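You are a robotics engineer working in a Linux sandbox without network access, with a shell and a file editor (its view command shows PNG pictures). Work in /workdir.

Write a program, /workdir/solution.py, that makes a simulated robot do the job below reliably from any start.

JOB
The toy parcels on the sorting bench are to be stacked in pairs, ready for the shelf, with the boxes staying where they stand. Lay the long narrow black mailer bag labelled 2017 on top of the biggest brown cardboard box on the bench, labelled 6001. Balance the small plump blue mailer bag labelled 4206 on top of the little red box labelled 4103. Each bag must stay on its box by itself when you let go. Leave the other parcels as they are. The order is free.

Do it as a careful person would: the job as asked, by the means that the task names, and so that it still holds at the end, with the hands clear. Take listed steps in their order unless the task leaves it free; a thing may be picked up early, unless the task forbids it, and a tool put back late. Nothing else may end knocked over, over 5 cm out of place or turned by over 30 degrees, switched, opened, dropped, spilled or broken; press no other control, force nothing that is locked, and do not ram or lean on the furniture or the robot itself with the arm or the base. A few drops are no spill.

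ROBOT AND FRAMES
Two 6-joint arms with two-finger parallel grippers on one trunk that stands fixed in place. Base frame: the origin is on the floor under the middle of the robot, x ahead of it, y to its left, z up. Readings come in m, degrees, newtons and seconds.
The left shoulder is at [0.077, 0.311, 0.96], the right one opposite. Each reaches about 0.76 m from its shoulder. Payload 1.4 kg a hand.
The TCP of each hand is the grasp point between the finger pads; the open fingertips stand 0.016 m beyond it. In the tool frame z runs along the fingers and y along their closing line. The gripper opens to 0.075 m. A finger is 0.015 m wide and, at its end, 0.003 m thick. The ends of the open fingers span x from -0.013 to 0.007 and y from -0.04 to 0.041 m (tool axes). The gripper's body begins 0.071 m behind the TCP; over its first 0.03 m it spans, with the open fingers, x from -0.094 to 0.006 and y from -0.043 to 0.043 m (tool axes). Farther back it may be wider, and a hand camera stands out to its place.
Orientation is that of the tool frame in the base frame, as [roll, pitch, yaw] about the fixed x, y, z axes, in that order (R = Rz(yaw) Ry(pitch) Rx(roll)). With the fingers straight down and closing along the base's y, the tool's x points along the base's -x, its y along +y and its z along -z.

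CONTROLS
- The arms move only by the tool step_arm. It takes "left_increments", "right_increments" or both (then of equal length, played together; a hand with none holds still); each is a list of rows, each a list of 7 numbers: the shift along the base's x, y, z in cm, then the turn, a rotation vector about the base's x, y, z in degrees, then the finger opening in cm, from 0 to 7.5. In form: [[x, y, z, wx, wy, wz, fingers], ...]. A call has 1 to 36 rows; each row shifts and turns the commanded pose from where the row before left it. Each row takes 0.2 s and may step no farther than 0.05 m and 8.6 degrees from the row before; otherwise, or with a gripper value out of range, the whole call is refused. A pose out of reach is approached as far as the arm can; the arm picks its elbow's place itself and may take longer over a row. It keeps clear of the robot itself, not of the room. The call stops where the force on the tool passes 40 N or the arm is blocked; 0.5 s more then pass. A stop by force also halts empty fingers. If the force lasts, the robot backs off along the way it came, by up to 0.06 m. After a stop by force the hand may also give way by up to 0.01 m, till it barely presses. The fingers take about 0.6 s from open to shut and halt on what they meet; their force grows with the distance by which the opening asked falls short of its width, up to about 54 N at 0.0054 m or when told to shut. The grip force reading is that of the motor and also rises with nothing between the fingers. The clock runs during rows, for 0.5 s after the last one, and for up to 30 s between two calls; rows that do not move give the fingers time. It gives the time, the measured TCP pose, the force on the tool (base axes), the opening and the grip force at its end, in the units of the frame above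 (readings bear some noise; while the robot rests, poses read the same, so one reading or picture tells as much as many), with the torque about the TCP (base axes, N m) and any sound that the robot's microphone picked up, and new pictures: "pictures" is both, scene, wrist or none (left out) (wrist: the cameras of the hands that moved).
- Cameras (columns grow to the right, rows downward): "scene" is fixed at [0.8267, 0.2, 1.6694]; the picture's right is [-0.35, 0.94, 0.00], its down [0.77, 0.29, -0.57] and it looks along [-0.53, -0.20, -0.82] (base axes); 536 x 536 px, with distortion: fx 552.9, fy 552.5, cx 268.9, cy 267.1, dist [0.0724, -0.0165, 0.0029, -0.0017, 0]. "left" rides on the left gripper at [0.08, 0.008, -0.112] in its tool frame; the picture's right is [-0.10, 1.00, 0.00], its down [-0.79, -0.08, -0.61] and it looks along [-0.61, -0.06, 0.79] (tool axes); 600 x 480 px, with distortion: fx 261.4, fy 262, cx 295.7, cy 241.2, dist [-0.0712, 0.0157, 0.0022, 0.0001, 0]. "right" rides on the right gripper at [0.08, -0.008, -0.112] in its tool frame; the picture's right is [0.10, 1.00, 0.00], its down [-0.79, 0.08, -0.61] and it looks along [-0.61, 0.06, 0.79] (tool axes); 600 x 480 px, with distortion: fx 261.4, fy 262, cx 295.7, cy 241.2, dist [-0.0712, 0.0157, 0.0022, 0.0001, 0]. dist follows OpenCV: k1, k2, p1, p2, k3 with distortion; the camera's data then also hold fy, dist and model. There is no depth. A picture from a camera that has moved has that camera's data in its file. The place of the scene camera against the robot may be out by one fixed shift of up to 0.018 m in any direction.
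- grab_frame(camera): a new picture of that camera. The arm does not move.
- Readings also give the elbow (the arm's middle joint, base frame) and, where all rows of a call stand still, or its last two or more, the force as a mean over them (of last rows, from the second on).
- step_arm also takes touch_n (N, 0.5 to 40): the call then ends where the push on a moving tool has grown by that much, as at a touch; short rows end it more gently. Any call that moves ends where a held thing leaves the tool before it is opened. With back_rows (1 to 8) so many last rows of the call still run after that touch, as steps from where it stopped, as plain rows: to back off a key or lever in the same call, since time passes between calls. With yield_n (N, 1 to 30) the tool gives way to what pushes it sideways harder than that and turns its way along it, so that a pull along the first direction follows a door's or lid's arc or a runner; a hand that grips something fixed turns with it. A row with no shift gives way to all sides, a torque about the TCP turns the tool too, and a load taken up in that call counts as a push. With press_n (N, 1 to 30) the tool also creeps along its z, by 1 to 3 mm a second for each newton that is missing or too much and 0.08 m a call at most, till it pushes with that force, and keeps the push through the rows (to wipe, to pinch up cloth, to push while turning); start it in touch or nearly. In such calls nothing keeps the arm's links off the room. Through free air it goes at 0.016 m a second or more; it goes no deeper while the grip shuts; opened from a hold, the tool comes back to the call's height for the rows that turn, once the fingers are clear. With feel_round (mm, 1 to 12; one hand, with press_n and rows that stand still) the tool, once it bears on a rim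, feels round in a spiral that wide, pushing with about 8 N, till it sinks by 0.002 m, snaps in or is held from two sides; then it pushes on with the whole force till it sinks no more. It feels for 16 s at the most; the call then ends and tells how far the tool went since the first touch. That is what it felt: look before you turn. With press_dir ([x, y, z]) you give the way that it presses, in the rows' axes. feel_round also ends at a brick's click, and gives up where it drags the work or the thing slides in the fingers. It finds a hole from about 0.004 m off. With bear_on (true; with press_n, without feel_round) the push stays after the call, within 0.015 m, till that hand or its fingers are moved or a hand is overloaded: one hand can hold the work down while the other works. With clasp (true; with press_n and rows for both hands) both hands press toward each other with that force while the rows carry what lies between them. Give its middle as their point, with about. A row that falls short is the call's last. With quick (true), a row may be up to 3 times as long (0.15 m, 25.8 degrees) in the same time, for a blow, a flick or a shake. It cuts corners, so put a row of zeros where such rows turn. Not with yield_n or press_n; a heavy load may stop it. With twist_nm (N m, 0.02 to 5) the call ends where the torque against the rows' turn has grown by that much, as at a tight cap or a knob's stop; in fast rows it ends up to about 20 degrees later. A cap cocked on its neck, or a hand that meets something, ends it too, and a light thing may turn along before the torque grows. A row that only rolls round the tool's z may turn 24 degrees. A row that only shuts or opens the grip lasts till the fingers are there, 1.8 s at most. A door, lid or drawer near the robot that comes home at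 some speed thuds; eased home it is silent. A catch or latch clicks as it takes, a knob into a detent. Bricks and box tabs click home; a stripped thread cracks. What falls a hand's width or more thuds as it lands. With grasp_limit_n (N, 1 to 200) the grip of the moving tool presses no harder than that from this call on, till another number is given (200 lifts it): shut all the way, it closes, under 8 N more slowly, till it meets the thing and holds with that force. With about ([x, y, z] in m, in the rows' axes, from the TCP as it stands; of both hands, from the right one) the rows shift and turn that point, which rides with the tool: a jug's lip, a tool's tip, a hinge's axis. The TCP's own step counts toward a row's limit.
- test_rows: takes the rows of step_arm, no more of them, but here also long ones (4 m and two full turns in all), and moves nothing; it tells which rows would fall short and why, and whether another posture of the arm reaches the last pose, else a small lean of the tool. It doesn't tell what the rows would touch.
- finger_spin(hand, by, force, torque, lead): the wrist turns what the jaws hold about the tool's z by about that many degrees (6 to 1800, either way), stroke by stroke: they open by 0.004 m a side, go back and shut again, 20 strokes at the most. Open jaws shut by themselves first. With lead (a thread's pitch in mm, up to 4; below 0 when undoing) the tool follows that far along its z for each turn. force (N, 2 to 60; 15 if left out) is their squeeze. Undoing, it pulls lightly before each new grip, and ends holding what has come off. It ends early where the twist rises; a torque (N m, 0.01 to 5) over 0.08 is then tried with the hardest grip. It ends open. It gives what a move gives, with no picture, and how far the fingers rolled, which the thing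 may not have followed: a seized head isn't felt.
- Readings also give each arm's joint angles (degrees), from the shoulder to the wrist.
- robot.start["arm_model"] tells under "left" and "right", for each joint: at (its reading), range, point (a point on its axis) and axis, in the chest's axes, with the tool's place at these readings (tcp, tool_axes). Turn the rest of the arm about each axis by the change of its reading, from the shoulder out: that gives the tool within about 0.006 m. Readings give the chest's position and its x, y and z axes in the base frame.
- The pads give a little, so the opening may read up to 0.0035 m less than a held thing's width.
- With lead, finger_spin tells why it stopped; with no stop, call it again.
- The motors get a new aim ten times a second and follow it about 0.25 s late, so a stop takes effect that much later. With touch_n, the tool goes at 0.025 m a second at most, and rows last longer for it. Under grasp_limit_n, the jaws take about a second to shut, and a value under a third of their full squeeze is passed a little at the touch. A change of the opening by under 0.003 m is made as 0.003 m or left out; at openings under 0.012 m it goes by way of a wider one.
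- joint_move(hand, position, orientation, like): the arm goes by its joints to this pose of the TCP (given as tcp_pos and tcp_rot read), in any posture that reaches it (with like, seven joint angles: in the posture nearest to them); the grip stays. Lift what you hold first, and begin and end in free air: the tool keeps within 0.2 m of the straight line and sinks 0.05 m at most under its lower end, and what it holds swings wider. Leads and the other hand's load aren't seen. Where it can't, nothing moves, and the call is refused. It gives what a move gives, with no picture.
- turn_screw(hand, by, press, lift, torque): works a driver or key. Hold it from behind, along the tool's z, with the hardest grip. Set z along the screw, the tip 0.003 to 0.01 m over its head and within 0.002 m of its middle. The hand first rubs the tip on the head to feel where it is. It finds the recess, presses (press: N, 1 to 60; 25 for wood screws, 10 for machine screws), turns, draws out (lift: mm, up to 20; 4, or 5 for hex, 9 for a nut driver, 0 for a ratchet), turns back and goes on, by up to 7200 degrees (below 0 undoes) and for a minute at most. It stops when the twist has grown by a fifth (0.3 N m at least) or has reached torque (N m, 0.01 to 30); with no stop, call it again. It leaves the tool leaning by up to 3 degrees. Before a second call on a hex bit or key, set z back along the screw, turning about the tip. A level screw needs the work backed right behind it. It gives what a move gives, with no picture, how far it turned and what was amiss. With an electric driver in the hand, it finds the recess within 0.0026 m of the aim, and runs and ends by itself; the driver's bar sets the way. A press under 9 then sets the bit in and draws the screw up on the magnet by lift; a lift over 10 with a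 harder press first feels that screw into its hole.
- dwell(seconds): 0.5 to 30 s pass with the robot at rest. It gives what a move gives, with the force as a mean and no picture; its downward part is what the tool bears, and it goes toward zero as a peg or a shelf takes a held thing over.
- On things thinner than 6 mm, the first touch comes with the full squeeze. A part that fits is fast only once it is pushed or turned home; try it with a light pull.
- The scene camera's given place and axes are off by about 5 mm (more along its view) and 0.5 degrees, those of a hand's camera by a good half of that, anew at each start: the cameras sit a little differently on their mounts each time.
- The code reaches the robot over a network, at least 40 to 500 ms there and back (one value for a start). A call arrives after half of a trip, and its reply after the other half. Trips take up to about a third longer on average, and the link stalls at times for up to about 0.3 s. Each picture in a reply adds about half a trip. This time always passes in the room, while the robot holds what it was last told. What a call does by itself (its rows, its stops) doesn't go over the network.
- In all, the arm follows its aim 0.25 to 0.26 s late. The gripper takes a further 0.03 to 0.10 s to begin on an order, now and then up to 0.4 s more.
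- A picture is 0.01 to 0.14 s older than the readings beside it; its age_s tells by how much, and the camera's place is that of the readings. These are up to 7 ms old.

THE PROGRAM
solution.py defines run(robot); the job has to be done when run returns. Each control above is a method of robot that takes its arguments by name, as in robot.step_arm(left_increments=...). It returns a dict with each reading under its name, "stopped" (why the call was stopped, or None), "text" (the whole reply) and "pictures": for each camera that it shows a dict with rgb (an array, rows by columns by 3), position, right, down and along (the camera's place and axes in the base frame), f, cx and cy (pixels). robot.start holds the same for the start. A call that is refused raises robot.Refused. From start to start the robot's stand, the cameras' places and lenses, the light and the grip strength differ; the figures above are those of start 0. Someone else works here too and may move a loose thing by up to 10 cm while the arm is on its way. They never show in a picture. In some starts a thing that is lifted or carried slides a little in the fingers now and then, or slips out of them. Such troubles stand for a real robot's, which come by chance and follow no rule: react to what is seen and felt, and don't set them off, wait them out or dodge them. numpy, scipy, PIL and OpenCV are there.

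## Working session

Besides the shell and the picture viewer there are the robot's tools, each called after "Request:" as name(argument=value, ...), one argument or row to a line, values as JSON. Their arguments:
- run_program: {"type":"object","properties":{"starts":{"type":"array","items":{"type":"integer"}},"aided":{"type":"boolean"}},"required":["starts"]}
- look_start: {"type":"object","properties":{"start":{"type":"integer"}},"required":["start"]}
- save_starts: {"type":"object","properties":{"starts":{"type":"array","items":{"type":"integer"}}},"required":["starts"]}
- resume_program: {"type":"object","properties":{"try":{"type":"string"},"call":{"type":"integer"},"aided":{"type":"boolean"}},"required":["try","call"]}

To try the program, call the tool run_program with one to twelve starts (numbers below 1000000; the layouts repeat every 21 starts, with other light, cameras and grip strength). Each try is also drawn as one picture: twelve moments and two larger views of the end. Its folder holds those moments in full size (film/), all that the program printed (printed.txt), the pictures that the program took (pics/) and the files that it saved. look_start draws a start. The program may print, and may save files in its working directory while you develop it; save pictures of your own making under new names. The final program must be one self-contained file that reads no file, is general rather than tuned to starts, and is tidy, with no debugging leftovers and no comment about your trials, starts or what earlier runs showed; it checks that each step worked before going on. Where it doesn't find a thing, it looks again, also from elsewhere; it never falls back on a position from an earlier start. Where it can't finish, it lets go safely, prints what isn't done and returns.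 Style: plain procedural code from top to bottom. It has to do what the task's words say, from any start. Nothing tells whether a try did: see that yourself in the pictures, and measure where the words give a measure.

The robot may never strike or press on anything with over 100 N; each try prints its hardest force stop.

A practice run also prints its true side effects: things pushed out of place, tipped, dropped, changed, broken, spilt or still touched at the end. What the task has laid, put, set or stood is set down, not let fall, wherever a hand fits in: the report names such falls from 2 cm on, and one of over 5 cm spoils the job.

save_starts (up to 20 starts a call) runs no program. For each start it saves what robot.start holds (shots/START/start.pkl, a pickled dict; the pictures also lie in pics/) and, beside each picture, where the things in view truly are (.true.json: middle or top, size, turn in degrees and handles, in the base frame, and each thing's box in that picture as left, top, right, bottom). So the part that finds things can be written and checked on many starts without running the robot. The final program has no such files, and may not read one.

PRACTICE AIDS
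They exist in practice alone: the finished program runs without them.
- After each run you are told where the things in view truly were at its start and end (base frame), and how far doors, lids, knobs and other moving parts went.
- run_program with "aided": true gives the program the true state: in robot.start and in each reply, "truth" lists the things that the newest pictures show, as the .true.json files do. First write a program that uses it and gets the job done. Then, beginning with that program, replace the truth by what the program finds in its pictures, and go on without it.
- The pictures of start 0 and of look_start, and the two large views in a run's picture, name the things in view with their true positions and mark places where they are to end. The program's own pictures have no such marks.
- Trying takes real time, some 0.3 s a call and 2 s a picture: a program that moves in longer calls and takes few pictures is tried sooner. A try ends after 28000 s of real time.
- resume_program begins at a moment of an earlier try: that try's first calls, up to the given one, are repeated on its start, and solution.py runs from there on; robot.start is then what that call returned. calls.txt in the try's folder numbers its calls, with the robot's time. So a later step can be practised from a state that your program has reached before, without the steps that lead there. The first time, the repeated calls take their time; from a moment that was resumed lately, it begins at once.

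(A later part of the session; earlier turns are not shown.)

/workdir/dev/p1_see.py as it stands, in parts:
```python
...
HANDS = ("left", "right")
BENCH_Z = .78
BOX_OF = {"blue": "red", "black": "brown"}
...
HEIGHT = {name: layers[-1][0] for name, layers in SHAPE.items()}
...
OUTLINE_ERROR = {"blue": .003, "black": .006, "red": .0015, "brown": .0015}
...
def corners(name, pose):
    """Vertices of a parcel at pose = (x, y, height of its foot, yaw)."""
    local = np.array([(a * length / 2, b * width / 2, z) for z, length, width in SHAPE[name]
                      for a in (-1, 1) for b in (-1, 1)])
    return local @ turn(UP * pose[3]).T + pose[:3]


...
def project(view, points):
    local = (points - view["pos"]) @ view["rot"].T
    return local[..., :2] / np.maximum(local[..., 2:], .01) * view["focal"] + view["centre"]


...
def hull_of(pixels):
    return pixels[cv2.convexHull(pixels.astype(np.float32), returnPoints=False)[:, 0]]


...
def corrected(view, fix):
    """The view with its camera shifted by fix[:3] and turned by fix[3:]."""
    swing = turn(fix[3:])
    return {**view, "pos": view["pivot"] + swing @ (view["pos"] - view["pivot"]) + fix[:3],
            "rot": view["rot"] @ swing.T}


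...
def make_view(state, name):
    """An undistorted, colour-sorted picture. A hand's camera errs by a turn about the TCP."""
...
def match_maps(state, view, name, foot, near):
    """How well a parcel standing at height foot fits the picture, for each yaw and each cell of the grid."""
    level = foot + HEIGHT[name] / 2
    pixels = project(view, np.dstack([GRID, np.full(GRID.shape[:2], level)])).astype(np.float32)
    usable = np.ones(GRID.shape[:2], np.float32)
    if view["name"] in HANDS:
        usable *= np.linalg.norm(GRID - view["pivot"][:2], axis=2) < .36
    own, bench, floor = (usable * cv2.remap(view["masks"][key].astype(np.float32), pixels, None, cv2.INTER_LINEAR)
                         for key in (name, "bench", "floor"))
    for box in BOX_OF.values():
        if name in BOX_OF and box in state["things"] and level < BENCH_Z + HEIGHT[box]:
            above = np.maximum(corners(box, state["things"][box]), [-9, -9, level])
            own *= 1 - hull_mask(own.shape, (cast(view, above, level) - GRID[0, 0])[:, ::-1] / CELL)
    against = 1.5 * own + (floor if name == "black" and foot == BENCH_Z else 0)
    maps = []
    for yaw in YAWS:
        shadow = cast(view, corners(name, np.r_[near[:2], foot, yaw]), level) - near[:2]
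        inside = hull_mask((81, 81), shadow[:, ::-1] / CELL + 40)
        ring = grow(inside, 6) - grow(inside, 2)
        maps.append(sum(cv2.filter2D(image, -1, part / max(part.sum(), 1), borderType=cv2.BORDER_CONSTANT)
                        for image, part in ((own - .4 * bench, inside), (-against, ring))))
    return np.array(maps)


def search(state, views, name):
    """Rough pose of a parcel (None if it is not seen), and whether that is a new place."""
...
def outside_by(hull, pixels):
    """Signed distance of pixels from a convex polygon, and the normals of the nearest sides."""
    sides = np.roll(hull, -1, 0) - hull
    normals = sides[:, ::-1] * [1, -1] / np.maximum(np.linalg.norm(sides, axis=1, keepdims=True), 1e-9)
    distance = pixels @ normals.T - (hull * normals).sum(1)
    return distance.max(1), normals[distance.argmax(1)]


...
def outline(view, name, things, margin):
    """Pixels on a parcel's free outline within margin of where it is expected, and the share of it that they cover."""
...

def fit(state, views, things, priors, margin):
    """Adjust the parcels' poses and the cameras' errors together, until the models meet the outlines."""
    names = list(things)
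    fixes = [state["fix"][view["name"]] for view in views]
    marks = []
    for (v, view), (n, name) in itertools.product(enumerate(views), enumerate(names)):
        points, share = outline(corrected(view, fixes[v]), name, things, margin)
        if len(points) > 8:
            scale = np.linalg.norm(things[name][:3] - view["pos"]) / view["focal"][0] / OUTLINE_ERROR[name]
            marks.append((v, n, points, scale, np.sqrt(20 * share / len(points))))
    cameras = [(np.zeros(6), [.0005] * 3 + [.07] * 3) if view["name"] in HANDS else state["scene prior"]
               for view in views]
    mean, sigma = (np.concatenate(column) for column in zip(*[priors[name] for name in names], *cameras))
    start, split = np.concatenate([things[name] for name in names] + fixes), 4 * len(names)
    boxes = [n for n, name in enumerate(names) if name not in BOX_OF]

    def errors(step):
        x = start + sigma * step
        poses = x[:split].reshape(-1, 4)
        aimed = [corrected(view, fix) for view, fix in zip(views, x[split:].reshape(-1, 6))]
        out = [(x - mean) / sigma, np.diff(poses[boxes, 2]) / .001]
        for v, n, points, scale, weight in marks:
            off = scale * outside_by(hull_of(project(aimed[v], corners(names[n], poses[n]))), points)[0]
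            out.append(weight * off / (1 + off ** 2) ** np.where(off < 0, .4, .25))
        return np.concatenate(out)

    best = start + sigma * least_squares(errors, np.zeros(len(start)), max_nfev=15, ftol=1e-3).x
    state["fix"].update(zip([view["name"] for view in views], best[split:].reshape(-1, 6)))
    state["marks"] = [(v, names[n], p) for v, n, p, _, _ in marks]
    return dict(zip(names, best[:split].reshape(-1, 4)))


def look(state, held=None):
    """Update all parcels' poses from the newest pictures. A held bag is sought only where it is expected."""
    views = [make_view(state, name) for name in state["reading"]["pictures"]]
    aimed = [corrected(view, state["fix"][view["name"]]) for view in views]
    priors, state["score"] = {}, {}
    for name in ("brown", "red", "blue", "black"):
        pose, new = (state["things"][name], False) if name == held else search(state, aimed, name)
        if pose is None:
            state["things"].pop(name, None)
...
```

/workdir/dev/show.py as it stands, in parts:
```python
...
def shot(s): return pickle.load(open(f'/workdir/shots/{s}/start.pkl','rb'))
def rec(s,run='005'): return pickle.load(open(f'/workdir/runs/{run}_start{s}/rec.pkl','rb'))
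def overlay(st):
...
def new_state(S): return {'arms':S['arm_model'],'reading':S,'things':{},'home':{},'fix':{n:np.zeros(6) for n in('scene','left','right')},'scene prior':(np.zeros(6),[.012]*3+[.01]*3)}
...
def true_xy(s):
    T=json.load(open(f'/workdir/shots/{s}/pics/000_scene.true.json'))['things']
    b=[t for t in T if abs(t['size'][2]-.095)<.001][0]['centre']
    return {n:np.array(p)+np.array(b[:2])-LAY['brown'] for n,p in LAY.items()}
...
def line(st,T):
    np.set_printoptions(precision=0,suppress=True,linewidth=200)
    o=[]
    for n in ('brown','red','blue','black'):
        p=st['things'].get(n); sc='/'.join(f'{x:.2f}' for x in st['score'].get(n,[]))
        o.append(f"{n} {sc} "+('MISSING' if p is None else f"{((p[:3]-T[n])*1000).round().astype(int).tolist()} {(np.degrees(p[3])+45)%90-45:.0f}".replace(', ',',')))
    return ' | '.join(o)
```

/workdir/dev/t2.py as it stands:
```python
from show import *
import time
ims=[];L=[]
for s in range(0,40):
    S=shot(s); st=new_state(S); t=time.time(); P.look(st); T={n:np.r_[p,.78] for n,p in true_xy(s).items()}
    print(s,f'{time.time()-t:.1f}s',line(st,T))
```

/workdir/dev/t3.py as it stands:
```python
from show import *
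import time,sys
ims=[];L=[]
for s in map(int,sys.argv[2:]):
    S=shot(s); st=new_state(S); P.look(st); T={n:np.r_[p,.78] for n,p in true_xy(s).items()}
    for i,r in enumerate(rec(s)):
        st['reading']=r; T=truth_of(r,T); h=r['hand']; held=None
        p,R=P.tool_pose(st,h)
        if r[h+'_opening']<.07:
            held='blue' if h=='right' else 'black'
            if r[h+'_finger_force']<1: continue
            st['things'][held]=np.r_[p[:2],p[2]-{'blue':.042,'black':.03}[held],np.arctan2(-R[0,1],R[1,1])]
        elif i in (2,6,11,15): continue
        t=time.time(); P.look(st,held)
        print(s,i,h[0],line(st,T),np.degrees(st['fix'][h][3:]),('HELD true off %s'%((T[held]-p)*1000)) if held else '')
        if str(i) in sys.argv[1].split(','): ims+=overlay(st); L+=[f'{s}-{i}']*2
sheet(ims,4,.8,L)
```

View /workdir/pics/a.png

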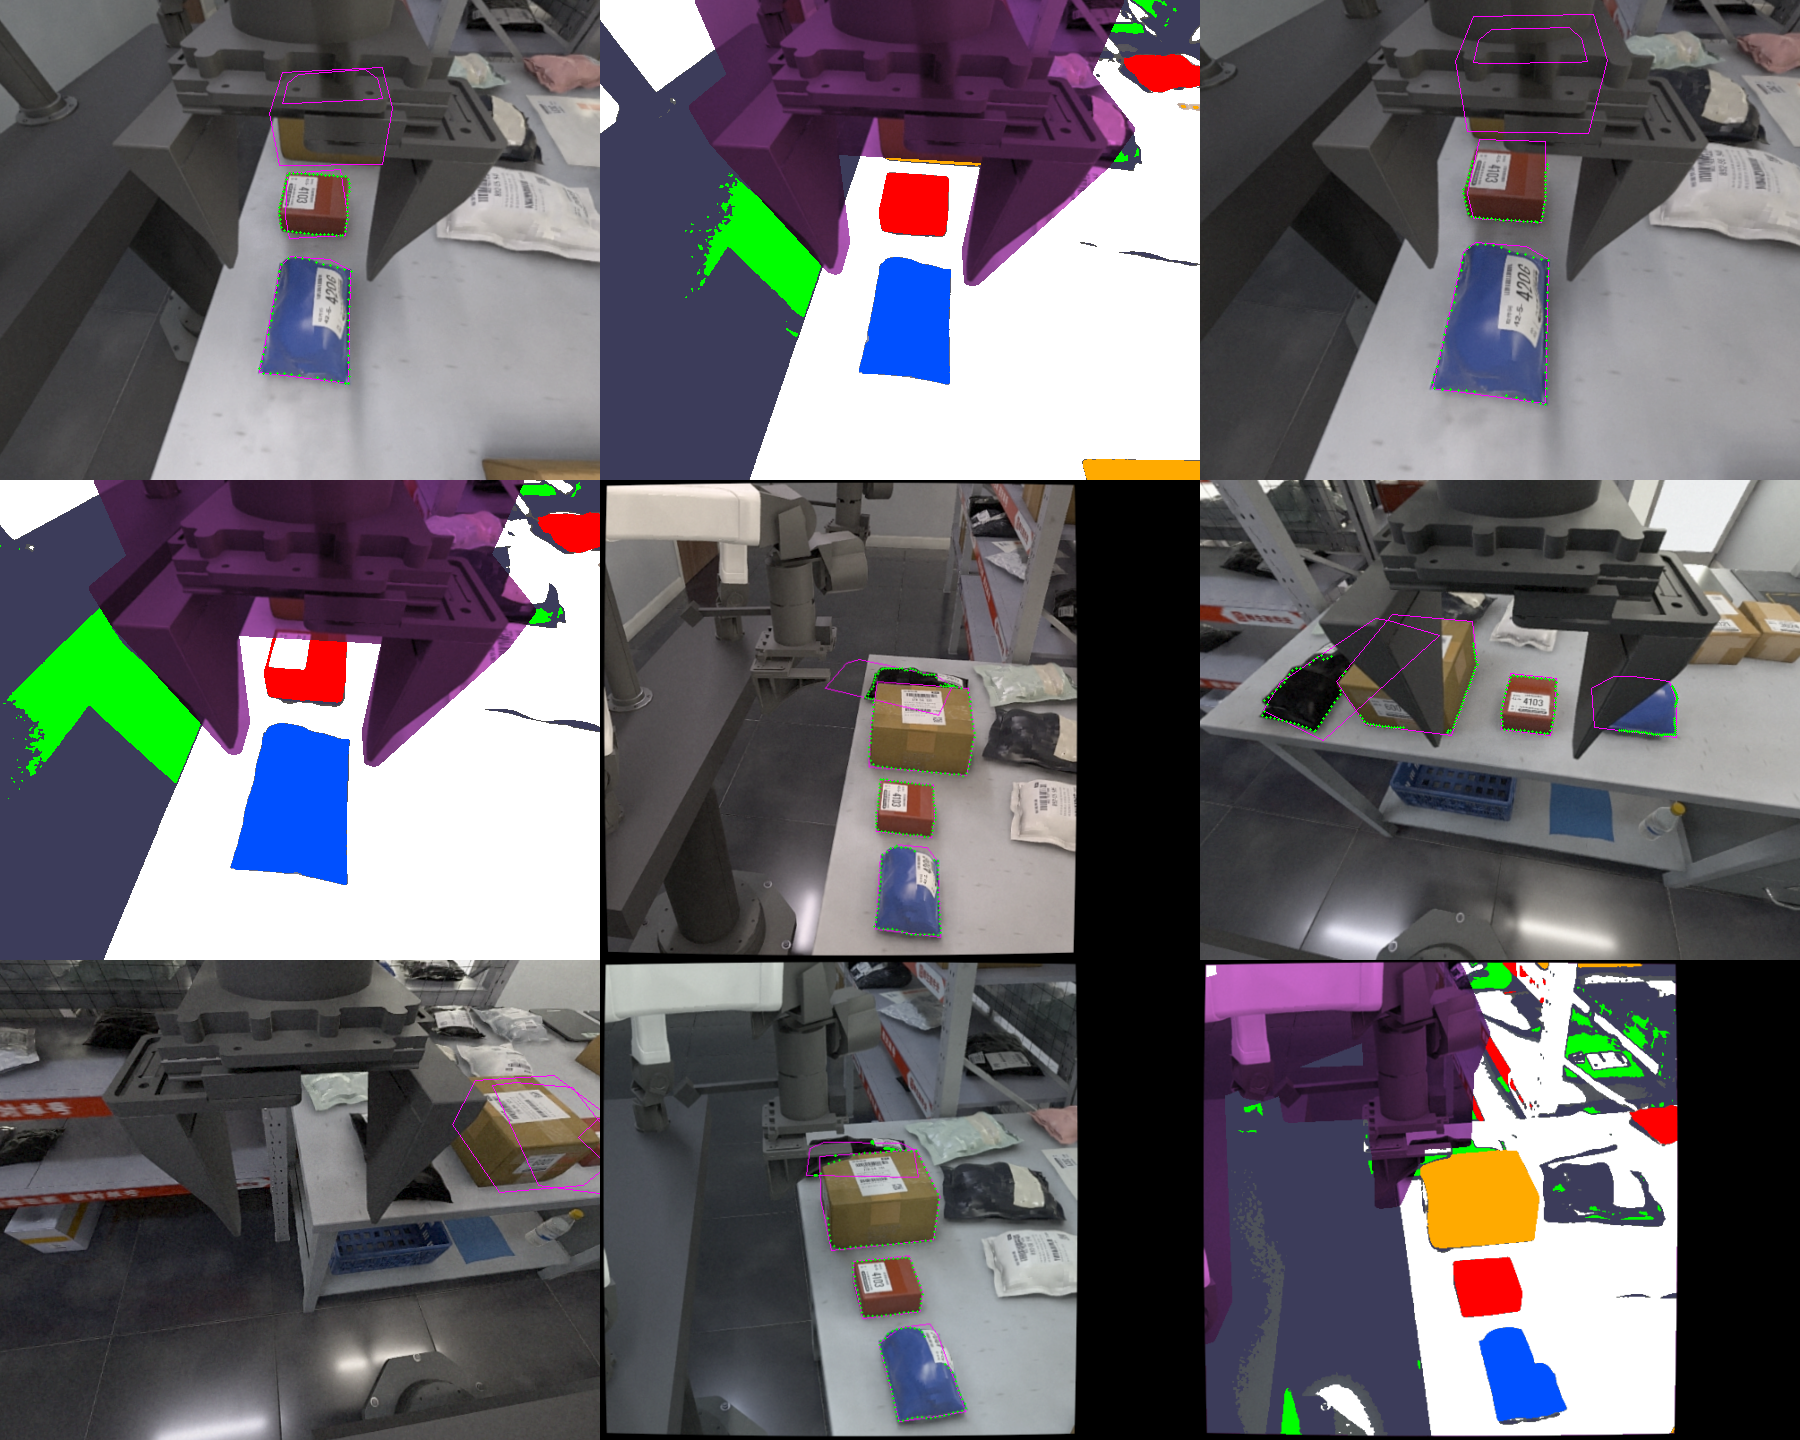

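```bash
cd /workdir/dev; python3 - <<'E'
s=open('p1_see.py').read()
s=s.replace('''            scale = np.linalg.norm(things[name][:3] - view["pos"]) / view["focal"][0] / OUTLINE_ERROR[name]
''','''            per_metre = view["focal"][0] / np.linalg.norm(things[name][:3] - view["pos"])
            scale = 1 / np.hypot(1.2, OUTLINE_ERROR[name] * per_metre)
''')
s=s.replace("np.where(off < 0, .4, .25)",".25")
s=s.replace('''    own, bench, floor = (usable * cv2.remap(view["masks"][key].astype(np.float32), pixels, None, cv2.INTER_LINEAR)
                         for key in (name, "bench", "floor"))
''','''    masks = view["masks"]
    support = masks["bench"] if foot == BENCH_Z else masks["bench"] | masks[BOX_OF[name]] & ~masks[name]
    own, bare, floor = (usable * cv2.remap(mask.astype(np.float32), pixels, None, cv2.INTER_LINEAR)
                        for mask in (masks[name], support, masks["floor"]))
''')
s=s.replace("own - .4 * bench","own - .6 * bare")
s=s.replace("max_nfev=15, ftol=1e-3","max_nfev=25, ftol=1e-4")
open('p1_see.py','w').write(s)
E
python3 t2.py > /tmp/t2.txt & python3 t3.py 3,5,12,14 0 3 5 10 14 ; wait; awk 'NR%3==1 || NR==15 || NR==19' /tmp/t2.txt
```

```text
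0 0 r brown 0.96/0.95 [-3,8,1] -0 | red 1.16/1.07 [-1,8,1] 6 | blue 1.71/1.70 [-8,4,0] -2 | black 0.72/0.71 [-1,14,-2] 1 [-1.  4. -1.] 
0 1 r brown 0.96/0.96 [-1,4,2] 0 | red 0.89/0.81 [2,2,2] 3 | blue 1.25/1.25 [-4,0,0] -1 | black 0.73/0.72 [1,10,-2] 2 [-3.  2. -0.] 
0 3 r brown 0.97/0.97 [2,6,-1] 0 | red 0.47/0.39 [6,5,-1] 5 | blue  [-5,2,-3] -1 | black 0.75/0.73 [4,11,-2] 2 [-0.  1.  1.] HELD true off [ -1.   1. -42.]
0 4 r brown 0.96/0.96 [2,8,0] 0 | red 0.37/0.31 [6,5,0] 5 | blue  [-6,4,-5] -1 | black 0.72/0.71 [5,14,-2] 2 [-0.  1.  1.] HELD true off [  1.  -1. -41.]
0 5 r brown 0.98/0.98 [2,10,0] 0 | red 0.45/0.39 [6,5,0] 1 | blue  [-7,6,-5] -2 | black 0.73/0.72 [4,16,-2] 2 [-1. -1. -0.] HELD true off [  3.  -3. -42.]
0 7 r brown 1.22/1.22 [0,8,0] -0 | red 0.20/0.15 [4,3,0] -2 | blue 1.20/1.19 [-4,5,0] -2 | black 0.73/0.72 [3,14,-2] 2 [-2. -0.  1.] 
0 8 r brown 0.99/0.99 [1,8,-1] 0 | red 0.42/0.42 [6,12,-1] 0 | blue 1.49/1.49 [0,5,2] -3 | black 0.73/0.73 [4,13,-2] 2 [-2. -1.  3.] 
0 9 l brown 1.21/1.21 [4,-1,-3] 0 | red 0.24/0.22 [9,3,-3] 0 | blue 0.80/0.80 [2,-2,1] -2 | black 1.20/1.20 [7,6,-2] 1 [ 1. -4. -0.] 
0 10 l brown 1.27/1.27 [4,-1,0] 0 | red 0.22/0.20 [9,2,0] 0 | blue 0.80/0.80 [0,-4,0] -2 | black 0.90/0.90 [6,5,-1] 2 [ 0. -4.  0.] 
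0 12 l brown 1.32/1.32 [2,-1,0] 0 | red 0.24/0.21 [7,2,0] 0 | blue 0.81/0.80 [-2,-5,0] -2 | black  [2,-5,-3] 1 [ 0. -3.  1.] HELD true off [ -2.  -5. -23.]
0 13 l brown 0.58/0.58 [0,0,2] 0 | red 0.27/0.24 [6,3,2] 1 | blue 0.84/0.84 [-3,-3,0] -4 | black  [5,1,3] -8 [-1. -4. -0.] HELD true off [ -6.  -3. -27.]
0 14 l brown 0.39/0.39 [1,2,2] 1 | red 0.35/0.33 [5,-6,2] -0 | blue 1.12/1.12 [-2,-2,-3] -7 | black  [6,2,4] -2 [-0. -7. -1.] HELD true off [ -8.  -4. -26.]
0 16 l brown 0.32/0.32 [1,0,0] -0 | red 0.21/0.20 [7,3,0] 1 | blue 1.11/1.11 [4,-6,2] -11 | black 0.58/0.20 [2,4,2] 23 [-1. -4. -2.] 
0 17 l brown 0.41/0.41 [3,0,0] 0 | red 0.24/0.21 [8,3,0] 1 | blue 0.80/0.74 [0,-6,-1] -5 | black 0.57/0.57 [1,3,0] 25 [0. 0. 0.] 
3 0 r brown 0.93/0.93 [0,4,1] 0 | red 0.81/0.78 [-5,5,1] 1 | blue 0.71/0.69 [-2,4,0] 1 | black 0.60/0.59 [2,7,-1] 0 [ 1.  4. -2.] 
3 1 r brown 0.93/0.93 [3,5,1] 0 | red 0.48/0.46 [-3,5,1] 2 | blue 0.68/0.68 [1,5,-2] 2 | black 0.59/0.58 [4,8,-1] 0 [ 0.  4. -2.] 
3 3 r brown 0.94/0.94 [8,5,1] 1 | red 0.00/0.00 [-3,5,1] 2 | blue  [0,6,-5] -0 | black 0.60/0.57 [8,9,-1] -0 [ 1.  2. -1.] HELD true off [ -2.   1. -42.]
3 4 r brown 0.26/0.26 [8,8,1] 1 | red 0.12/0.10 [-3,5,1] 2 | blue  [0,10,-8] 1 | black 0.60/0.58 [10,11,0] 0 [1. 1. 0.] HELD true off [ -0.  -2. -41.]
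3 5 r brown 0.33/0.32 [3,10,0] 0 | red 0.29/0.26 [3,8,0] 1 | blue  [-3,11,-8] -2 | black 0.57/0.56 [6,13,0] -1 [-1.  1. -4.] HELD true off [  1.  -4. -42.]
3 7 r brown 0.57/0.57 [4,8,0] 0 | red 0.09/0.09 [4,8,0] 1 | blue 1.07/1.06 [2,6,1] -3 | black 0.24/0.24 [4,13,0] -0 [-1.  2. -4.] 
3 8 r brown 1.01/1.00 [3,8,0] 0 | red 0.29/0.23 [3,6,0] 3 | blue 1.45/1.39 [2,6,0] -2 | black 0.60/0.58 [5,12,-2] -0 [ 2. -1. -2.] 
3 9 l brown 1.19/1.19 [3,3,0] 1 | red 0.11/0.10 [3,3,0] 1 | blue 0.74/0.74 [1,3,0] -2 | black 1.19/1.18 [6,8,-1] 0 [-2. -6.  1.] 
3 10 l brown 1.30/1.30 [2,2,0] 0 | red 0.11/0.10 [2,1,0] 1 | blue 0.74/0.73 [0,1,0] -2 | black 1.00/0.99 [3,7,-1] 2 [-3. -6.  1.] 
3 12 l brown 1.29/1.29 [0,2,0] 0 | red 0.11/0.10 [0,1,0] 1 | blue 0.73/0.72 [-2,1,1] -3 | black  [-2,8,2] -5 [-2. -6.  1.] HELD true off [  2.  -3. -28.]
3 13 l brown 1.13/1.12 [-1,5,2] 0 | red 0.19/0.17 [-1,4,2] 1 | blue 0.83/0.83 [-3,5,-1] -3 | black  [-2,14,-3] -5 [-5. -5.  0.] HELD true off [  2.  -7. -29.]
3 14 l brown 0.46/0.46 [-1,10,1] -0 | red 0.30/0.28 [-2,7,1] 1 | blue 1.27/1.27 [-4,8,0] -3 | black  [-2,14,1] -3 [-5. -2.  0.] HELD true off [ -1. -13. -28.]
3 16 l brown 0.49/0.49 [0,11,-1] -0 | red 0.25/0.25 [-1,9,-1] 1 | blue 1.44/1.44 [-3,9,-1] -2 | black 0.94/0.72 [0,15,-2] 2 [-4. -2.  0.] 
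3 17 l brown 0.41/0.38 [0,12,0] -1 | red 0.11/0.10 [-1,9,0] 1 | blue 0.74/0.73 [-3,9,1] -3 | black 0.57/0.53 [0,15,-2] 1 [0. 0. 0.] 
5 0 r brown 1.03/1.03 [0,-1,0] 0 | red 1.32/1.32 [1,-3,0] 0 | blue 1.71/1.71 [1,-3,1] -0 | black 0.48/0.48 [3,3,0] 1 [0. 1. 2.] 
5 1 r brown 0.97/0.97 [0,-1,1] 0 | red 1.00/0.99 [1,-3,1] 0 | blue 1.03/1.02 [1,-3,1] 0 | black 0.47/0.47 [3,2,0] 1 [-1.  1.  2.] 
5 3 r brown 0.97/0.97 [0,0,0] 0 | red 0.43/0.41 [2,-2,0] -0 | blue  [-2,-1,-2] 3 | black 0.47/0.47 [4,2,0] 1 [ 2. -0. -1.] HELD true off [  0.   3. -39.]
5 4 r brown 0.98/0.98 [2,1,0] 0 | red 0.44/0.43 [3,-1,0] -0 | blue  [-1,1,-3] 3 | black 0.47/0.47 [6,3,1] 1 [ 1.  0. -1.] HELD true off [ -0.   0. -38.]
5 5 r brown 0.93/0.93 [3,1,2] -0 | red 0.56/0.54 [4,0,1] -1 | blue  [-3,2,-4] 3 | black 0.48/0.48 [6,4,1] 1 [-0.  1.  0.] HELD true off [  1.  -1. -38.]
5 7 r brown 1.24/1.24 [1,0,1] 0 | red 0.22/0.22 [2,-2,1] -0 | blue 1.31/1.28 [1,-2,1] 2 | black 0.59/0.46 [5,3,1] 1 [-1.  1.  2.] 
5 8 r brown 1.08/1.08 [1,-1,0] 0 | red 0.39/0.39 [2,-2,0] -0 | blue 0.94/0.94 [2,-2,0] 0 | black 0.46/0.46 [5,2,0] 1 [1. 1. 1.] 
5 9 l brown 1.27/1.27 [4,-3,1] -0 | red 0.31/0.31 [4,-4,1] -0 | blue 0.86/0.86 [1,-2,-2] 1 | black 1.17/1.17 [7,1,0] 1 [-0. -1.  4.] 
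5 10 l brown 1.25/1.24 [2,-1,2] -0 | red 0.31/0.31 [2,-2,2] -0 | blue 0.86/0.86 [0,-1,-1] 1 | black 1.08/1.07 [5,3,1] 1 [-0. -1.  4.] 
5 12 l brown 1.32/1.32 [1,-3,0] -1 | red 0.30/0.30 [2,-4,0] -0 | blue 0.85/0.85 [-1,-3,-1] 1 | black  [-5,1,1] 3 [-0.  0.  5.] HELD true off [  1.  -4. -33.]
5 13 l brown 1.15/1.15 [-1,-4,0] -1 | red 0.32/0.31 [0,-5,0] -0 | blue 0.86/0.86 [-2,-4,-1] 1 | black  [-2,6,2] 6 [-0.  1.  4.] HELD true off [  4.  -2. -36.]
5 14 l brown 0.75/0.75 [-4,-4,2] -0 | red 0.45/0.45 [-3,-6,2] 0 | blue 1.17/1.17 [-4,-5,0] -2 | black  [7,5,-3] 4 [0. 1. 4.] HELD true off [  1.  -1. -40.]
5 16 l brown 0.61/0.61 [-1,-3,2] 0 | red 0.44/0.44 [0,-5,2] 1 | blue 1.49/1.49 [-2,-4,0] -2 | black 1.12/1.05 [3,-4,6] -4 [1. 1. 5.] 
5 17 l brown 0.51/0.50 [0,-3,0] -0 | red 0.31/0.31 [1,-5,0] -0 | blue 0.88/0.87 [-1,-4,-2] -0 | black 0.55/0.53 [0,-4,2] -4 [0. 0. 0.] 
10 0 r brown 0.87/0.87 [6,4,-6] 0 | red 1.12/1.04 [6,4,-6] 0 | blue 1.21/1.20 [5,4,-6] -0 | black 0.80/0.79 [6,10,-1] 2 [-1. -3.  1.] 
10 1 r brown 0.82/0.82 [4,7,-6] -0 | red 1.23/1.11 [2,7,-6] 1 | blue 1.02/1.02 [2,6,-9] -0 | black 0.75/0.75 [3,13,-1] 2 [-0. -3.  1.] 
10 7 r brown 1.08/1.07 [3,4,-7] -0 | red 1.48/1.42 [2,2,-8] -0 | blue 0.46/0.45 [2,2,-5] -8 | black 0.73/0.73 [2,11,0] 2 [-1. -3.  1.] 
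10 8 r brown 0.84/0.84 [4,4,-3] -0 | red 0.84/0.77 [4,3,-3] -0 | blue 1.62/1.56 [2,6,-1] -8 | black 0.74/0.74 [4,10,0] 2 [-3. -2.  2.] 
10 9 l brown 0.48/0.47 [5,1,-3] -1 | red 0.83/0.78 [4,-1,-3] -0 | blue 0.76/0.72 [2,2,1] -9 | black 0.95/0.94 [9,5,-2] 0 [-3. -2.  7.] 
10 10 l brown 0.51/0.51 [4,1,-2] -1 | red 0.83/0.78 [2,-1,-2] -0 | blue 0.77/0.73 [1,0,0] -9 | black 0.91/0.91 [12,5,0] 1 [-4. -2.  7.] 
10 12 l brown 0.29/0.29 [4,0,-2] -1 | red 0.84/0.79 [2,-1,-2] 0 | blue 0.77/0.72 [1,-1,-1] -9 | black  [-10,0,4] 9 [-5. -3.  3.] HELD true off [ 11.  -4. -31.]
10 13 l brown 0.18/0.17 [-1,-1,-3] -4 | red 0.84/0.80 [3,0,-3] 0 | blue 0.77/0.71 [1,0,-1] -9 | black  [-11,2,-3] 6 [-3. -0.  4.] HELD true off [ 11.  -2. -32.]
10 14 l brown 0.44/0.44 [2,3,2] -1 | red 0.36/0.35 [3,2,2] -2 | blue 0.76/0.71 [2,0,-1] -9 | black  [-15,1,1] 10 [-2. -1.  1.] HELD true off [ 11.  -4. -33.]
10 16 l brown 0.54/0.49 [5,-3,-2] -0 | red 0.80/0.73 [2,-6,-2] -1 | blue 0.50/0.42 [3,-5,1] -10 | black 0.79/0.52 [13,-6,-5] 4 [-3.  0.  6.] 
10 17 l brown 0.36/0.36 [5,-3,0] -0 | red 0.75/0.73 [3,-5,0] 0 | blue 0.77/0.73 [3,-6,0] -10 | black 0.46/0.46 [12,-5,-3] 6 [0. 0. 0.] 
14 0 r brown 0.08/0.08 [1,-3,-1] 1 | red 0.92/0.90 [4,-2,-1] -0 | blue 1.07/1.07 [1,-3,-1] -1 | black 0.01 MISSING [ 0. -2.  2.] 
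14 1 r brown 0.07/0.06 [-1,-3,-1] 2 | red 0.55/0.55 [3,-1,-1] -0 | blue 1.08/1.08 [-1,-2,-1] -0 | black 0.00 MISSING [ 0. -2.  2.] 
14 3 r brown 0.09/0.07 [-1,0,1] -0 | red 0.00/-0.03 [-1,-1,1] -2 | blue  [-3,-1,-3] -3 | black 0.00 MISSING [ 2. -1.  1.] HELD true off [ -1.   0. -41.]
14 4 r brown 0.14/0.14 [-2,-2,1] 1 | red 0.00/-0.06 [-2,-1,1] -1 | blue  [-1,-1,-4] -3 | black 0.15 MISSING [ 2. -1.  0.] HELD true off [ -2.   1. -41.]
14 5 r brown 0.35/0.35 [1,-3,1] 0 | red 0.39/0.39 [1,-2,1] -0 | blue  [-1,-3,-5] 1 | black 0.14 MISSING [ 1. -1.  3.] HELD true off [ -2.   2. -42.]
14 7 r brown 0.43/0.43 [2,-1,0] -1 | red 0.17/0.17 [0,-1,0] -0 | blue 1.09/1.07 [0,-5,0] 2 | black 0.15 MISSING [ 1. -1.  3.] 
14 8 r brown 0.91/0.91 [1,-3,1] 0 | red 0.25/0.25 [0,-2,1] 0 | blue 0.63/0.62 [1,-5,0] 2 | black 0.21 [4,-11,-1] -30 [ 1. -0.  2.] 
14 9 l brown 1.21/1.20 [5,-8,4] 0 | red 0.24/0.24 [3,-6,4] -0 | blue 0.62/0.62 [4,-5,-1] 3 | black 0.82/0.30 [13,-7,2] -3 [ 2.  3. -2.] 
14 10 l brown 1.16/1.16 [5,-4,4] -0 | red 0.26/0.26 [4,-3,4] -0 | blue 0.62/0.62 [4,-4,0] 3 | black 0.73/0.72 [13,-6,3] -4 [ 3.  1. -3.] 
14 12 l brown 1.09/1.09 [8,-2,3] -0 | red 0.28/0.27 [5,-1,3] 0 | blue 0.63/0.63 [6,-2,1] 3 | black  [-15,-7,4] -5 [ 2.  4. -1.] HELD true off [ 12.  -1. -43.]
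14 13 l brown 1.18/1.15 [6,-3,3] 0 | red 0.24/0.24 [4,-2,2] 0 | blue 0.63/0.63 [5,-3,0] 3 | black  [-12,-9,5] -6 [ 4.  2. -1.] HELD true off [ 15.   4. -43.]
14 14 l brown 0.47/0.47 [10,-1,8] -2 | red 0.38/0.35 [6,-4,8] 0 | blue 0.76/0.59 [6,-8,8] 2 | black  [-6,-27,28] -2 [13.  6. -4.] HELD true off [  6.  17. -70.]
14 16 l brown 0.61/0.58 [9,-5,6] 0 | red 0.25/-0.04 [2,-4,6] 2 | blue 0.91/0.58 [8,-5,-1] 1 | black 0.98/0.48 [16,-6,3] -0 [ 6.  2. -1.] 
14 17 l brown 0.36/0.29 [11,-6,2] -2 | red 0.25/0.23 [3,-2,2] 2 | blue 0.62/0.62 [8,-7,-1] 2 | black 0.51/0.51 [12,-1,-3] -2 [0. 0. 0.] 
0 4.2s brown 1.12 [-5,8,-3] 0 | red 1.13 [-5,7,-3] 6 | blue 1.36 [-7,6,3] -1 | black 1.01 [0,13,0] 2
3 1.9s brown 1.09 [-4,6,-1] 0 | red 1.03 [-4,4,-1] -1 | blue 1.11 [-5,4,4] 0 | black 1.01 [-2,6,2] 3
6 1.9s brown 2.08 [-2,0,-2] 1 | red 1.34 [0,0,-3] 4 | blue 1.55 [-1,-2,3] -0 | black 1.35 [1,4,-2] 1
9 2.1s brown 1.84 [4,0,2] -0 | red 1.55 [2,1,1] 0 | blue 1.38 [2,-10,-2] -1 | black 1.07 [9,3,-2] -0
12 1.8s brown 1.05 [0,2,-1] 0 | red 1.37 [0,0,-1] 1 | blue 0.78 [0,0,0] -0 | black 0.80 [-1,7,0] 1
14 1.3s brown 1.12 [3,-3,0] 0 | red 1.31 [3,-4,0] -0 | blue 0.65 [2,-5,4] 0 | black 0.17 MISSING
15 2.2s brown 1.17 [1,4,-1] -0 | red 1.50 [1,7,-1] 6 | blue 0.69 [1,5,0] 0 | black 0.90 [5,11,0] 2
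18 1.9s brown 1.29 [3,2,-2] 1 | red 1.33 [6,0,-2] 1 | blue 0.98 [7,0,-3] 1 | black 0.30 [10,-20,-2] -9
21 2.1s brown 1.46 [0,2,0] -0 | red 1.51 [-2,1,0] -3 | blue 1.13 [-5,-2,1] -1 | black 0.52 [3,0,0] -4
24 2.1s brown 1.16 [-6,0,-6] 0 | red 1.04 [-3,0,-6] -1 | blue 1.05 [-4,-1,3] 0 | black 0.86 [-1,-8,1] 2
27 2.6s brown 2.01 [-1,-4,-1] 1 | red 1.25 [2,-7,-1] 0 | blue 1.30 [4,-8,2] 1 | black 0.87 [2,-7,3] 0
30 1.5s brown 1.28 [-5,9,0] -0 | red 1.12 [-5,7,0] -1 | blue 1.27 [-6,7,4] -1 | black 0.94 [2,6,3] 2
33 1.5s brown 1.26 [-3,-2,-5] 1 | red 1.19 [0,-3,-5] 2 | blue 1.22 [1,-2,2] 1 | black 0.91 [3,4,-1] 1
36 1.6s brown 1.20 [-2,-3,2] -0 | red 1.52 [-3,1,2] 5 | blue 0.69 [-2,-6,1] 0 | black 1.12 [-1,1,0] 1
39 1.8s brown 1.32 [5,-3,-2] 0 | red 0.93 [4,-4,-2] -0 | blue 1.04 [2,-5,1] -0 | black 0.49 [7,-8,-1] -7
```

```bash
cd /workdir/dev; cat > t4.py <<'E'
from show import *
ims=[]
ls=P.least_squares
def spy(*a,**k):
    r=ls(*a,**k); print('  cost',round(r.cost,2),r.nfev,r.status); return r
P.least_squares=spy
T={n:np.r_[p,.78] for n,p in true_xy(0).items()}
for init in (0,1):
    S=shot(0); st=new_state(S); P.look(st)
    if init: st['things']['red'][3]=0
    r=rec(0)[0]
    st['reading']=r; P.look(st); print(line(st,T),np.degrees(st['things']['red'][3])); o=overlay(st)
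    for im,v in zip(o,st['views']):
        c=P.project(P.corrected(v,st['fix'][v['name']]),st['things']['red'][:3]+[0,0,.02]).astype(int)
        ims.append(cv2.resize(im[c[1]-60:c[1]+60,c[0]-60:c[0]+60],None,fx=4,fy=4,interpolation=cv2.INTER_NEAREST))
cv2.imwrite('/workdir/pics/a.png',np.hstack(ims))
E
python3 t4.py
```

```text
  cost 29.57 10 2
  cost 29.63 3 2
  cost 28.93 10 2
  cost 29.01 4 2
brown 0.96/0.95 [-3,8,1] -0 | red 1.16/1.07 [-1,8,1] 6 | blue 1.71/1.70 [-8,4,0] -2 | black 0.72/0.71 [-1,14,-2] 1 95.60918238396653
  cost 29.57 10 2
  cost 29.63 3 2
  cost 7.63 6 2
  cost 7.65 3 2
brown 0.96/0.95 [-2,7,0] 0 | red 1.16/1.16 [-2,6,0] -1 | blue 1.71/1.70 [-5,4,-1] -1 | black 0.72/0.71 [1,13,-2] 2 -1.0158445905251348
```

View /workdir/pics/a.png

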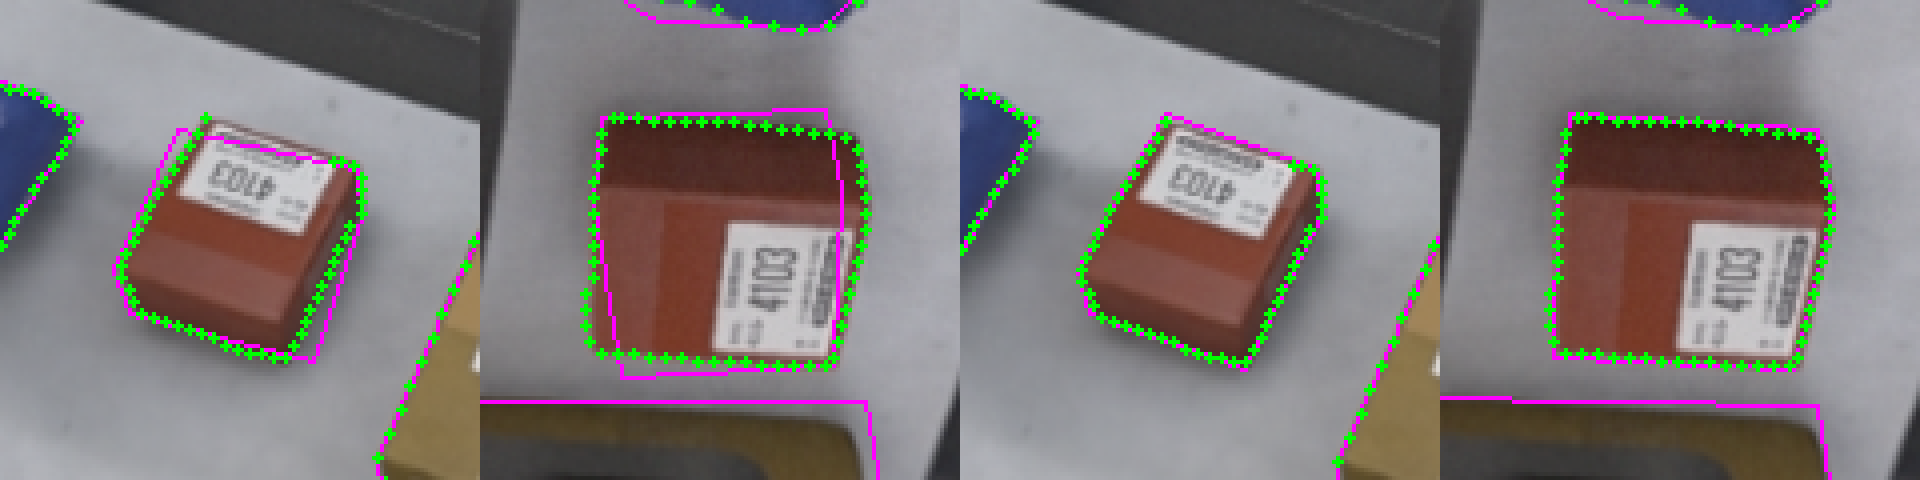

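```bash
cd /workdir/dev; python3 - <<'E'
s=open('p1_see.py').read()
a=s.index('def fit('); 
s=s[:a]+'''def fit(state, views, things, priors, margin):
    """Adjust the parcels' poses and the cameras' errors together, until the models meet the outlines."""
    names = list(things)
    fixes = [state["fix"][view["name"]] for view in views]
    marks = []
    for (v, view), (n, name) in itertools.product(enumerate(views), enumerate(names)):
        points, share = outline(corrected(view, fixes[v]), name, things, margin)
        if len(points) > 8:
            per_metre = view["focal"][0] / np.linalg.norm(things[name][:3] - view["pos"])
            tolerance = np.hypot(1.2, OUTLINE_ERROR[name] * per_metre)
            marks.append((v, n, points, tolerance, np.sqrt(20 * share / len(points))))
    cameras = [(np.zeros(6), [.0005] * 3 + [.07] * 3) if view["name"] in HANDS else state["scene prior"]
               for view in views]
    mean, sigma = (np.concatenate(column) for column in zip(*[priors[name] for name in names], *cameras))
    start, split = np.concatenate([things[name] for name in names] + fixes), 4 * len(names)
    boxes = [n for n, name in enumerate(names) if name not in BOX_OF]

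    def errors(step):
        x = start + sigma * step
        poses = x[:split].reshape(-1, 4)
        aimed = [corrected(view, fix) for view, fix in zip(views, x[split:].reshape(-1, 6))]
        out = [(x - mean) / sigma, np.diff(poses[boxes, 2]) / .001]
        for v, n, points, tolerance, weight in marks:
            off = outside_by(hull_of(project(aimed[v], corners(names[n], poses[n]))), points)[0] / tolerance
            out.append(weight * off / (1 + off ** 2) ** .25)
        return np.concatenate(out)

    result = least_squares(errors, np.zeros(len(start)), max_nfev=25, ftol=1e-3)
    best = start + sigma * result.x
    state["marks"] = [(v, names[n], p) for v, n, p, _, _ in marks]
    return (result.cost, dict(zip(names, best[:split].reshape(-1, 4))),
            dict(zip([view["name"] for view in views], best[split:].reshape(-1, 6))))


def look(state, held=None):
    """Update all parcels' poses from the newest pictures. A held bag is sought only where it is expected."""
    views = [make_view(state, name) for name in state["reading"]["pictures"]]
    aimed = [corrected(view, state["fix"][view["name"]]) for view in views]
    things, priors, fresh = state["things"], {}, []
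    state["score"] = {}
    for name in ("brown", "red", "blue", "black"):
        pose, new = (things[name], False) if name == held else search(state, aimed, name)
        things.pop(name, None)
        if pose is None:
            continue
        things[name] = pose
        slack = .025 if new else .01
        priors[name] = pose.copy(), [slack, slack, .007, 12 * slack]
        if name != held:
            box = BOX_OF.get(name)
            priors[name][0][2] = BENCH_Z + (HEIGHT[box] if box and pose[2] > BENCH_Z + HEIGHT[box] / 2 else 0)
        if new:
            fresh.append(name)
        if name not in BOX_OF:
            state["home"].setdefault(name, pose[:2])
    guesses = [(things, priors)]
    if "red" in fresh:
        # The red box is so nearly square that the search cannot tell its length from its width.
        across = things["red"] + [0, 0, 0, np.pi / 2]
        guesses.append(({**things, "red": across}, {**priors, "red": (across, priors["red"][1])}))
    for margin in (.035, .02) if things else ():
        fits = [(*fit(state, views, *guess, margin), guess[1]) for guess in guesses]
        _, state["things"], fixes, priors = min(fits, key=lambda result: result[0])
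        state["fix"].update(fixes)
        guesses = [(state["things"], priors)]
    if len(views) > 1 and held is None:
        state["scene prior"] = state["fix"]["scene"], [.006] * 3 + [.007] * 3
    state["views"] = views
'''
open('p1_see.py','w').write(s)
E
python3 t2.py > /tmp/t2.txt & python3 t3.py 3,5,12,14 0 | head -4 ; wait; cut -c1-150 /tmp/t2.txt
```

```text
0 0 r brown 0.96/0.96 [0,8,0] 0 | red 1.15/1.13 [0,6,0] -1 | blue 1.66/1.65 [-4,4,-1] -1 | black 0.74/0.72 [2,13,-2] 2 [-1.  2.  0.] 
0 1 r brown 0.96/0.96 [1,7,0] 0 | red 0.90/0.90 [1,5,0] -1 | blue 1.32/1.32 [-3,4,-1] -1 | black 0.73/0.72 [3,13,-2] 2 [-1.  2.  0.] 
0 3 r brown 0.96/0.96 [3,7,0] 0 | red 0.45/0.45 [4,6,0] -1 | blue  [-5,3,-4] -1 | black 0.73/0.72 [5,13,-2] 2 [1. 1. 1.] HELD true off [ -1.   1. -42.]
0 4 r brown 0.96/0.95 [3,9,0] 0 | red 0.37/0.37 [4,7,0] 0 | blue  [-6,5,-5] -1 | black 0.74/0.72 [5,15,-2] 2 [0. 0. 1.] HELD true off [  1.  -1. -41.]
0 4.4s brown 1.12 [-3,8,-1] 0 | red 1.13 [-4,7,-1] -1 | blue 1.36 [-6,6,1] -1 | black 1.01 [1,13,-1] 2
1 2.0s brown 0.63 [9,1,0] -0 | red 1.54 [8,0,0] -1 | blue 0.77 [8,-2,0] -0 | black 0.95 [12,5,0] 1
2 1.5s brown 1.34 [2,-2,-1] 1 | red 0.96 [3,-4,-1] 1 | blue 1.43 [3,-6,1] -0 | black 1.05 [4,2,-1] 1
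3 1.7s brown 1.09 [-4,6,-1] 0 | red 1.03 [-4,4,-1] -1 | blue 1.11 [-5,4,4] -0 | black 1.01 [-2,5,2] 2
4 1.9s brown 1.19 [7,-2,4] -1 | red 1.07 [6,-5,4] -1 | blue 0.99 [6,-14,2] 0 | black 0.89 [12,2,-1] 0
5 1.5s brown 1.29 [-2,1,-1] 0 | red 0.72 [-1,-1,-1] -0 | blue 0.98 [0,-3,2] 1 | black 0.92 [2,3,1] -0
6 2.4s brown 2.08 [0,1,-1] 0 | red 1.34 [1,0,-1] -0 | blue 1.55 [1,-2,2] -0 | black 1.35 [4,5,1] 0
7 1.5s brown 1.08 [-1,5,-1] 1 | red 1.06 [1,4,-1] -0 | blue 0.68 [2,3,2] 0 | black 0.72 [1,6,1] -0
8 1.4s brown 1.25 [3,2,2] 0 | red 1.43 [1,1,1] -0 | blue 0.86 [0,0,2] -1 | black 0.66 [7,10,2] 0
9 1.4s brown 1.84 [6,0,3] -0 | red 1.55 [5,-1,2] -0 | blue 1.38 [4,-10,-2] -0 | black 1.07 [11,4,1] -0
10 1.4s brown 0.87 [9,-1,-3] 0 | red 1.38 [8,-2,-3] -0 | blue 0.74 [9,-4,-4] -1 | black 0.99 [6,5,1] 1
11 1.4s brown 1.34 [3,-4,-4] 0 | red 0.86 [3,-5,-4] -0 | blue 1.21 [2,-5,0] -0 | black 1.01 [8,-5,0] 0
12 1.4s brown 1.05 [0,2,-1] 0 | red 1.37 [0,0,-1] 1 | blue 0.78 [0,0,0] -0 | black 0.80 [-1,7,0] 1
13 1.5s brown 1.25 [-3,4,1] -0 | red 1.08 [-3,2,1] -1 | blue 0.79 [-3,1,3] -1 | black 0.70 [4,3,3] 0
14 1.2s brown 1.12 [3,-3,0] 0 | red 1.31 [3,-4,0] -0 | blue 0.65 [2,-5,4] 0 | black 0.17 MISSING
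15 1.4s brown 1.17 [4,6,0] -0 | red 1.50 [4,5,0] 0 | blue 0.69 [4,4,-1] 0 | black 0.90 [8,12,0] 2
16 1.3s brown 1.38 [2,3,1] 1 | red 1.62 [2,3,1] -0 | blue 1.18 [3,0,-1] -0 | black 0.75 [4,10,1] 1
17 1.4s brown 0.84 [-4,5,-2] -0 | red 1.00 [-4,4,-2] -1 | blue 0.83 [-6,4,3] -1 | black 0.84 [3,4,0] -2
18 1.4s brown 1.29 [3,2,-2] 1 | red 1.33 [6,0,-2] 1 | blue 0.98 [7,0,-2] 1 | black 0.30 [10,-20,-2] -9
19 1.3s brown 1.30 [3,7,-3] 0 | red 1.10 [4,6,-3] -1 | blue 0.91 [4,5,1] -0 | black 0.90 [8,10,0] 0
20 1.3s brown 1.25 [2,1,1] 0 | red 0.70 [3,1,0] -0 | blue 0.88 [3,-1,0] -0 | black 0.74 [7,8,2] 1
21 1.5s brown 1.46 [0,4,0] -0 | red 1.51 [-1,1,0] -1 | blue 1.13 [-4,0,2] -1 | black 0.52 [5,4,1] -4
22 1.3s brown 1.08 [8,-3,1] -1 | red 1.16 [7,-4,1] -1 | blue 0.99 [4,-6,2] -0 | black 0.86 [12,1,-2] 0
23 1.4s brown 0.89 [-5,-1,-1] 0 | red 0.93 [-4,-2,-2] -0 | blue 1.06 [-3,-3,2] -0 | black 0.95 [-2,1,0] -1
24 1.4s brown 1.16 [-5,3,-3] 0 | red 1.04 [-4,2,-3] -0 | blue 1.05 [-5,2,2] 0 | black 0.86 [0,-4,2] 3
25 1.3s brown 1.01 [7,3,0] -0 | red 1.38 [6,2,0] -0 | blue 0.79 [5,2,3] -0 | black 0.66 [10,2,-1] -1
26 1.4s brown 1.25 [7,4,1] 0 | red 1.57 [7,3,1] -0 | blue 1.06 [9,0,0] 0 | black 1.25 [8,8,-1] 1
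27 1.4s brown 2.01 [-1,-4,-1] 1 | red 1.25 [2,-7,-1] 0 | blue 1.30 [4,-8,2] 1 | black 0.87 [2,-7,3] 0
28 1.4s brown 1.15 [3,15,0] -1 | red 1.04 [1,14,0] -1 | blue 0.83 [-2,13,-2] -2 | black 0.64 [11,14,1] -0
29 1.4s brown 1.25 [2,4,1] 0 | red 1.50 [2,3,0] -1 | blue 0.67 [2,2,1] 0 | black 1.04 [6,9,-1] 1
30 1.3s brown 1.28 [-5,9,0] -0 | red 1.12 [-5,7,0] -1 | blue 1.27 [-6,7,4] -1 | black 0.94 [2,6,3] 2
31 1.4s brown 1.13 [3,-3,-1] -0 | red 0.66 [3,-3,-2] 0 | blue 0.94 [1,-5,1] 0 | black 0.89 [6,0,-1] 1
32 1.4s brown 1.41 [-5,-1,-2] 0 | red 0.94 [-4,-2,-2] 0 | blue 1.32 [-4,-3,0] -0 | black 0.95 [-1,0,1] 0
33 1.3s brown 1.26 [3,2,-2] 1 | red 1.19 [4,1,-2] 0 | blue 1.22 [4,-1,0] 1 | black 0.91 [6,7,-1] 1
34 1.3s brown 0.84 [3,4,0] -0 | red 1.10 [2,3,-1] -1 | blue 1.24 [0,1,3] -1 | black 0.89 [9,7,1] -0
35 1.4s brown 1.11 [14,-1,-2] -1 | red 0.77 [12,-3,-2] -0 | blue 0.54 [10,-6,-4] -1 | black 0.66 [18,7,0] 0
36 1.3s brown 1.20 [1,1,4] -0 | red 1.52 [1,1,3] 0 | blue 0.69 [1,-5,0] 0 | black 1.12 [2,4,0] 1
37 1.3s brown 1.31 [5,0,1] 0 | red 1.17 [3,0,0] -1 | blue 0.92 [2,-3,-1] -0 | black 0.94 [7,8,0] 1
38 1.4s brown 1.30 [-3,4,0] -0 | red 1.15 [-3,4,-1] -1 | blue 1.34 [-5,2,2] -1 | black 1.10 [3,9,2] 1
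39 1.5s brown 1.32 [5,-3,-2] 0 | red 0.93 [4,-4,-2] -0 | blue 1.04 [2,-5,1] -0 | black 0.49 [7,-8,-1] -7
```

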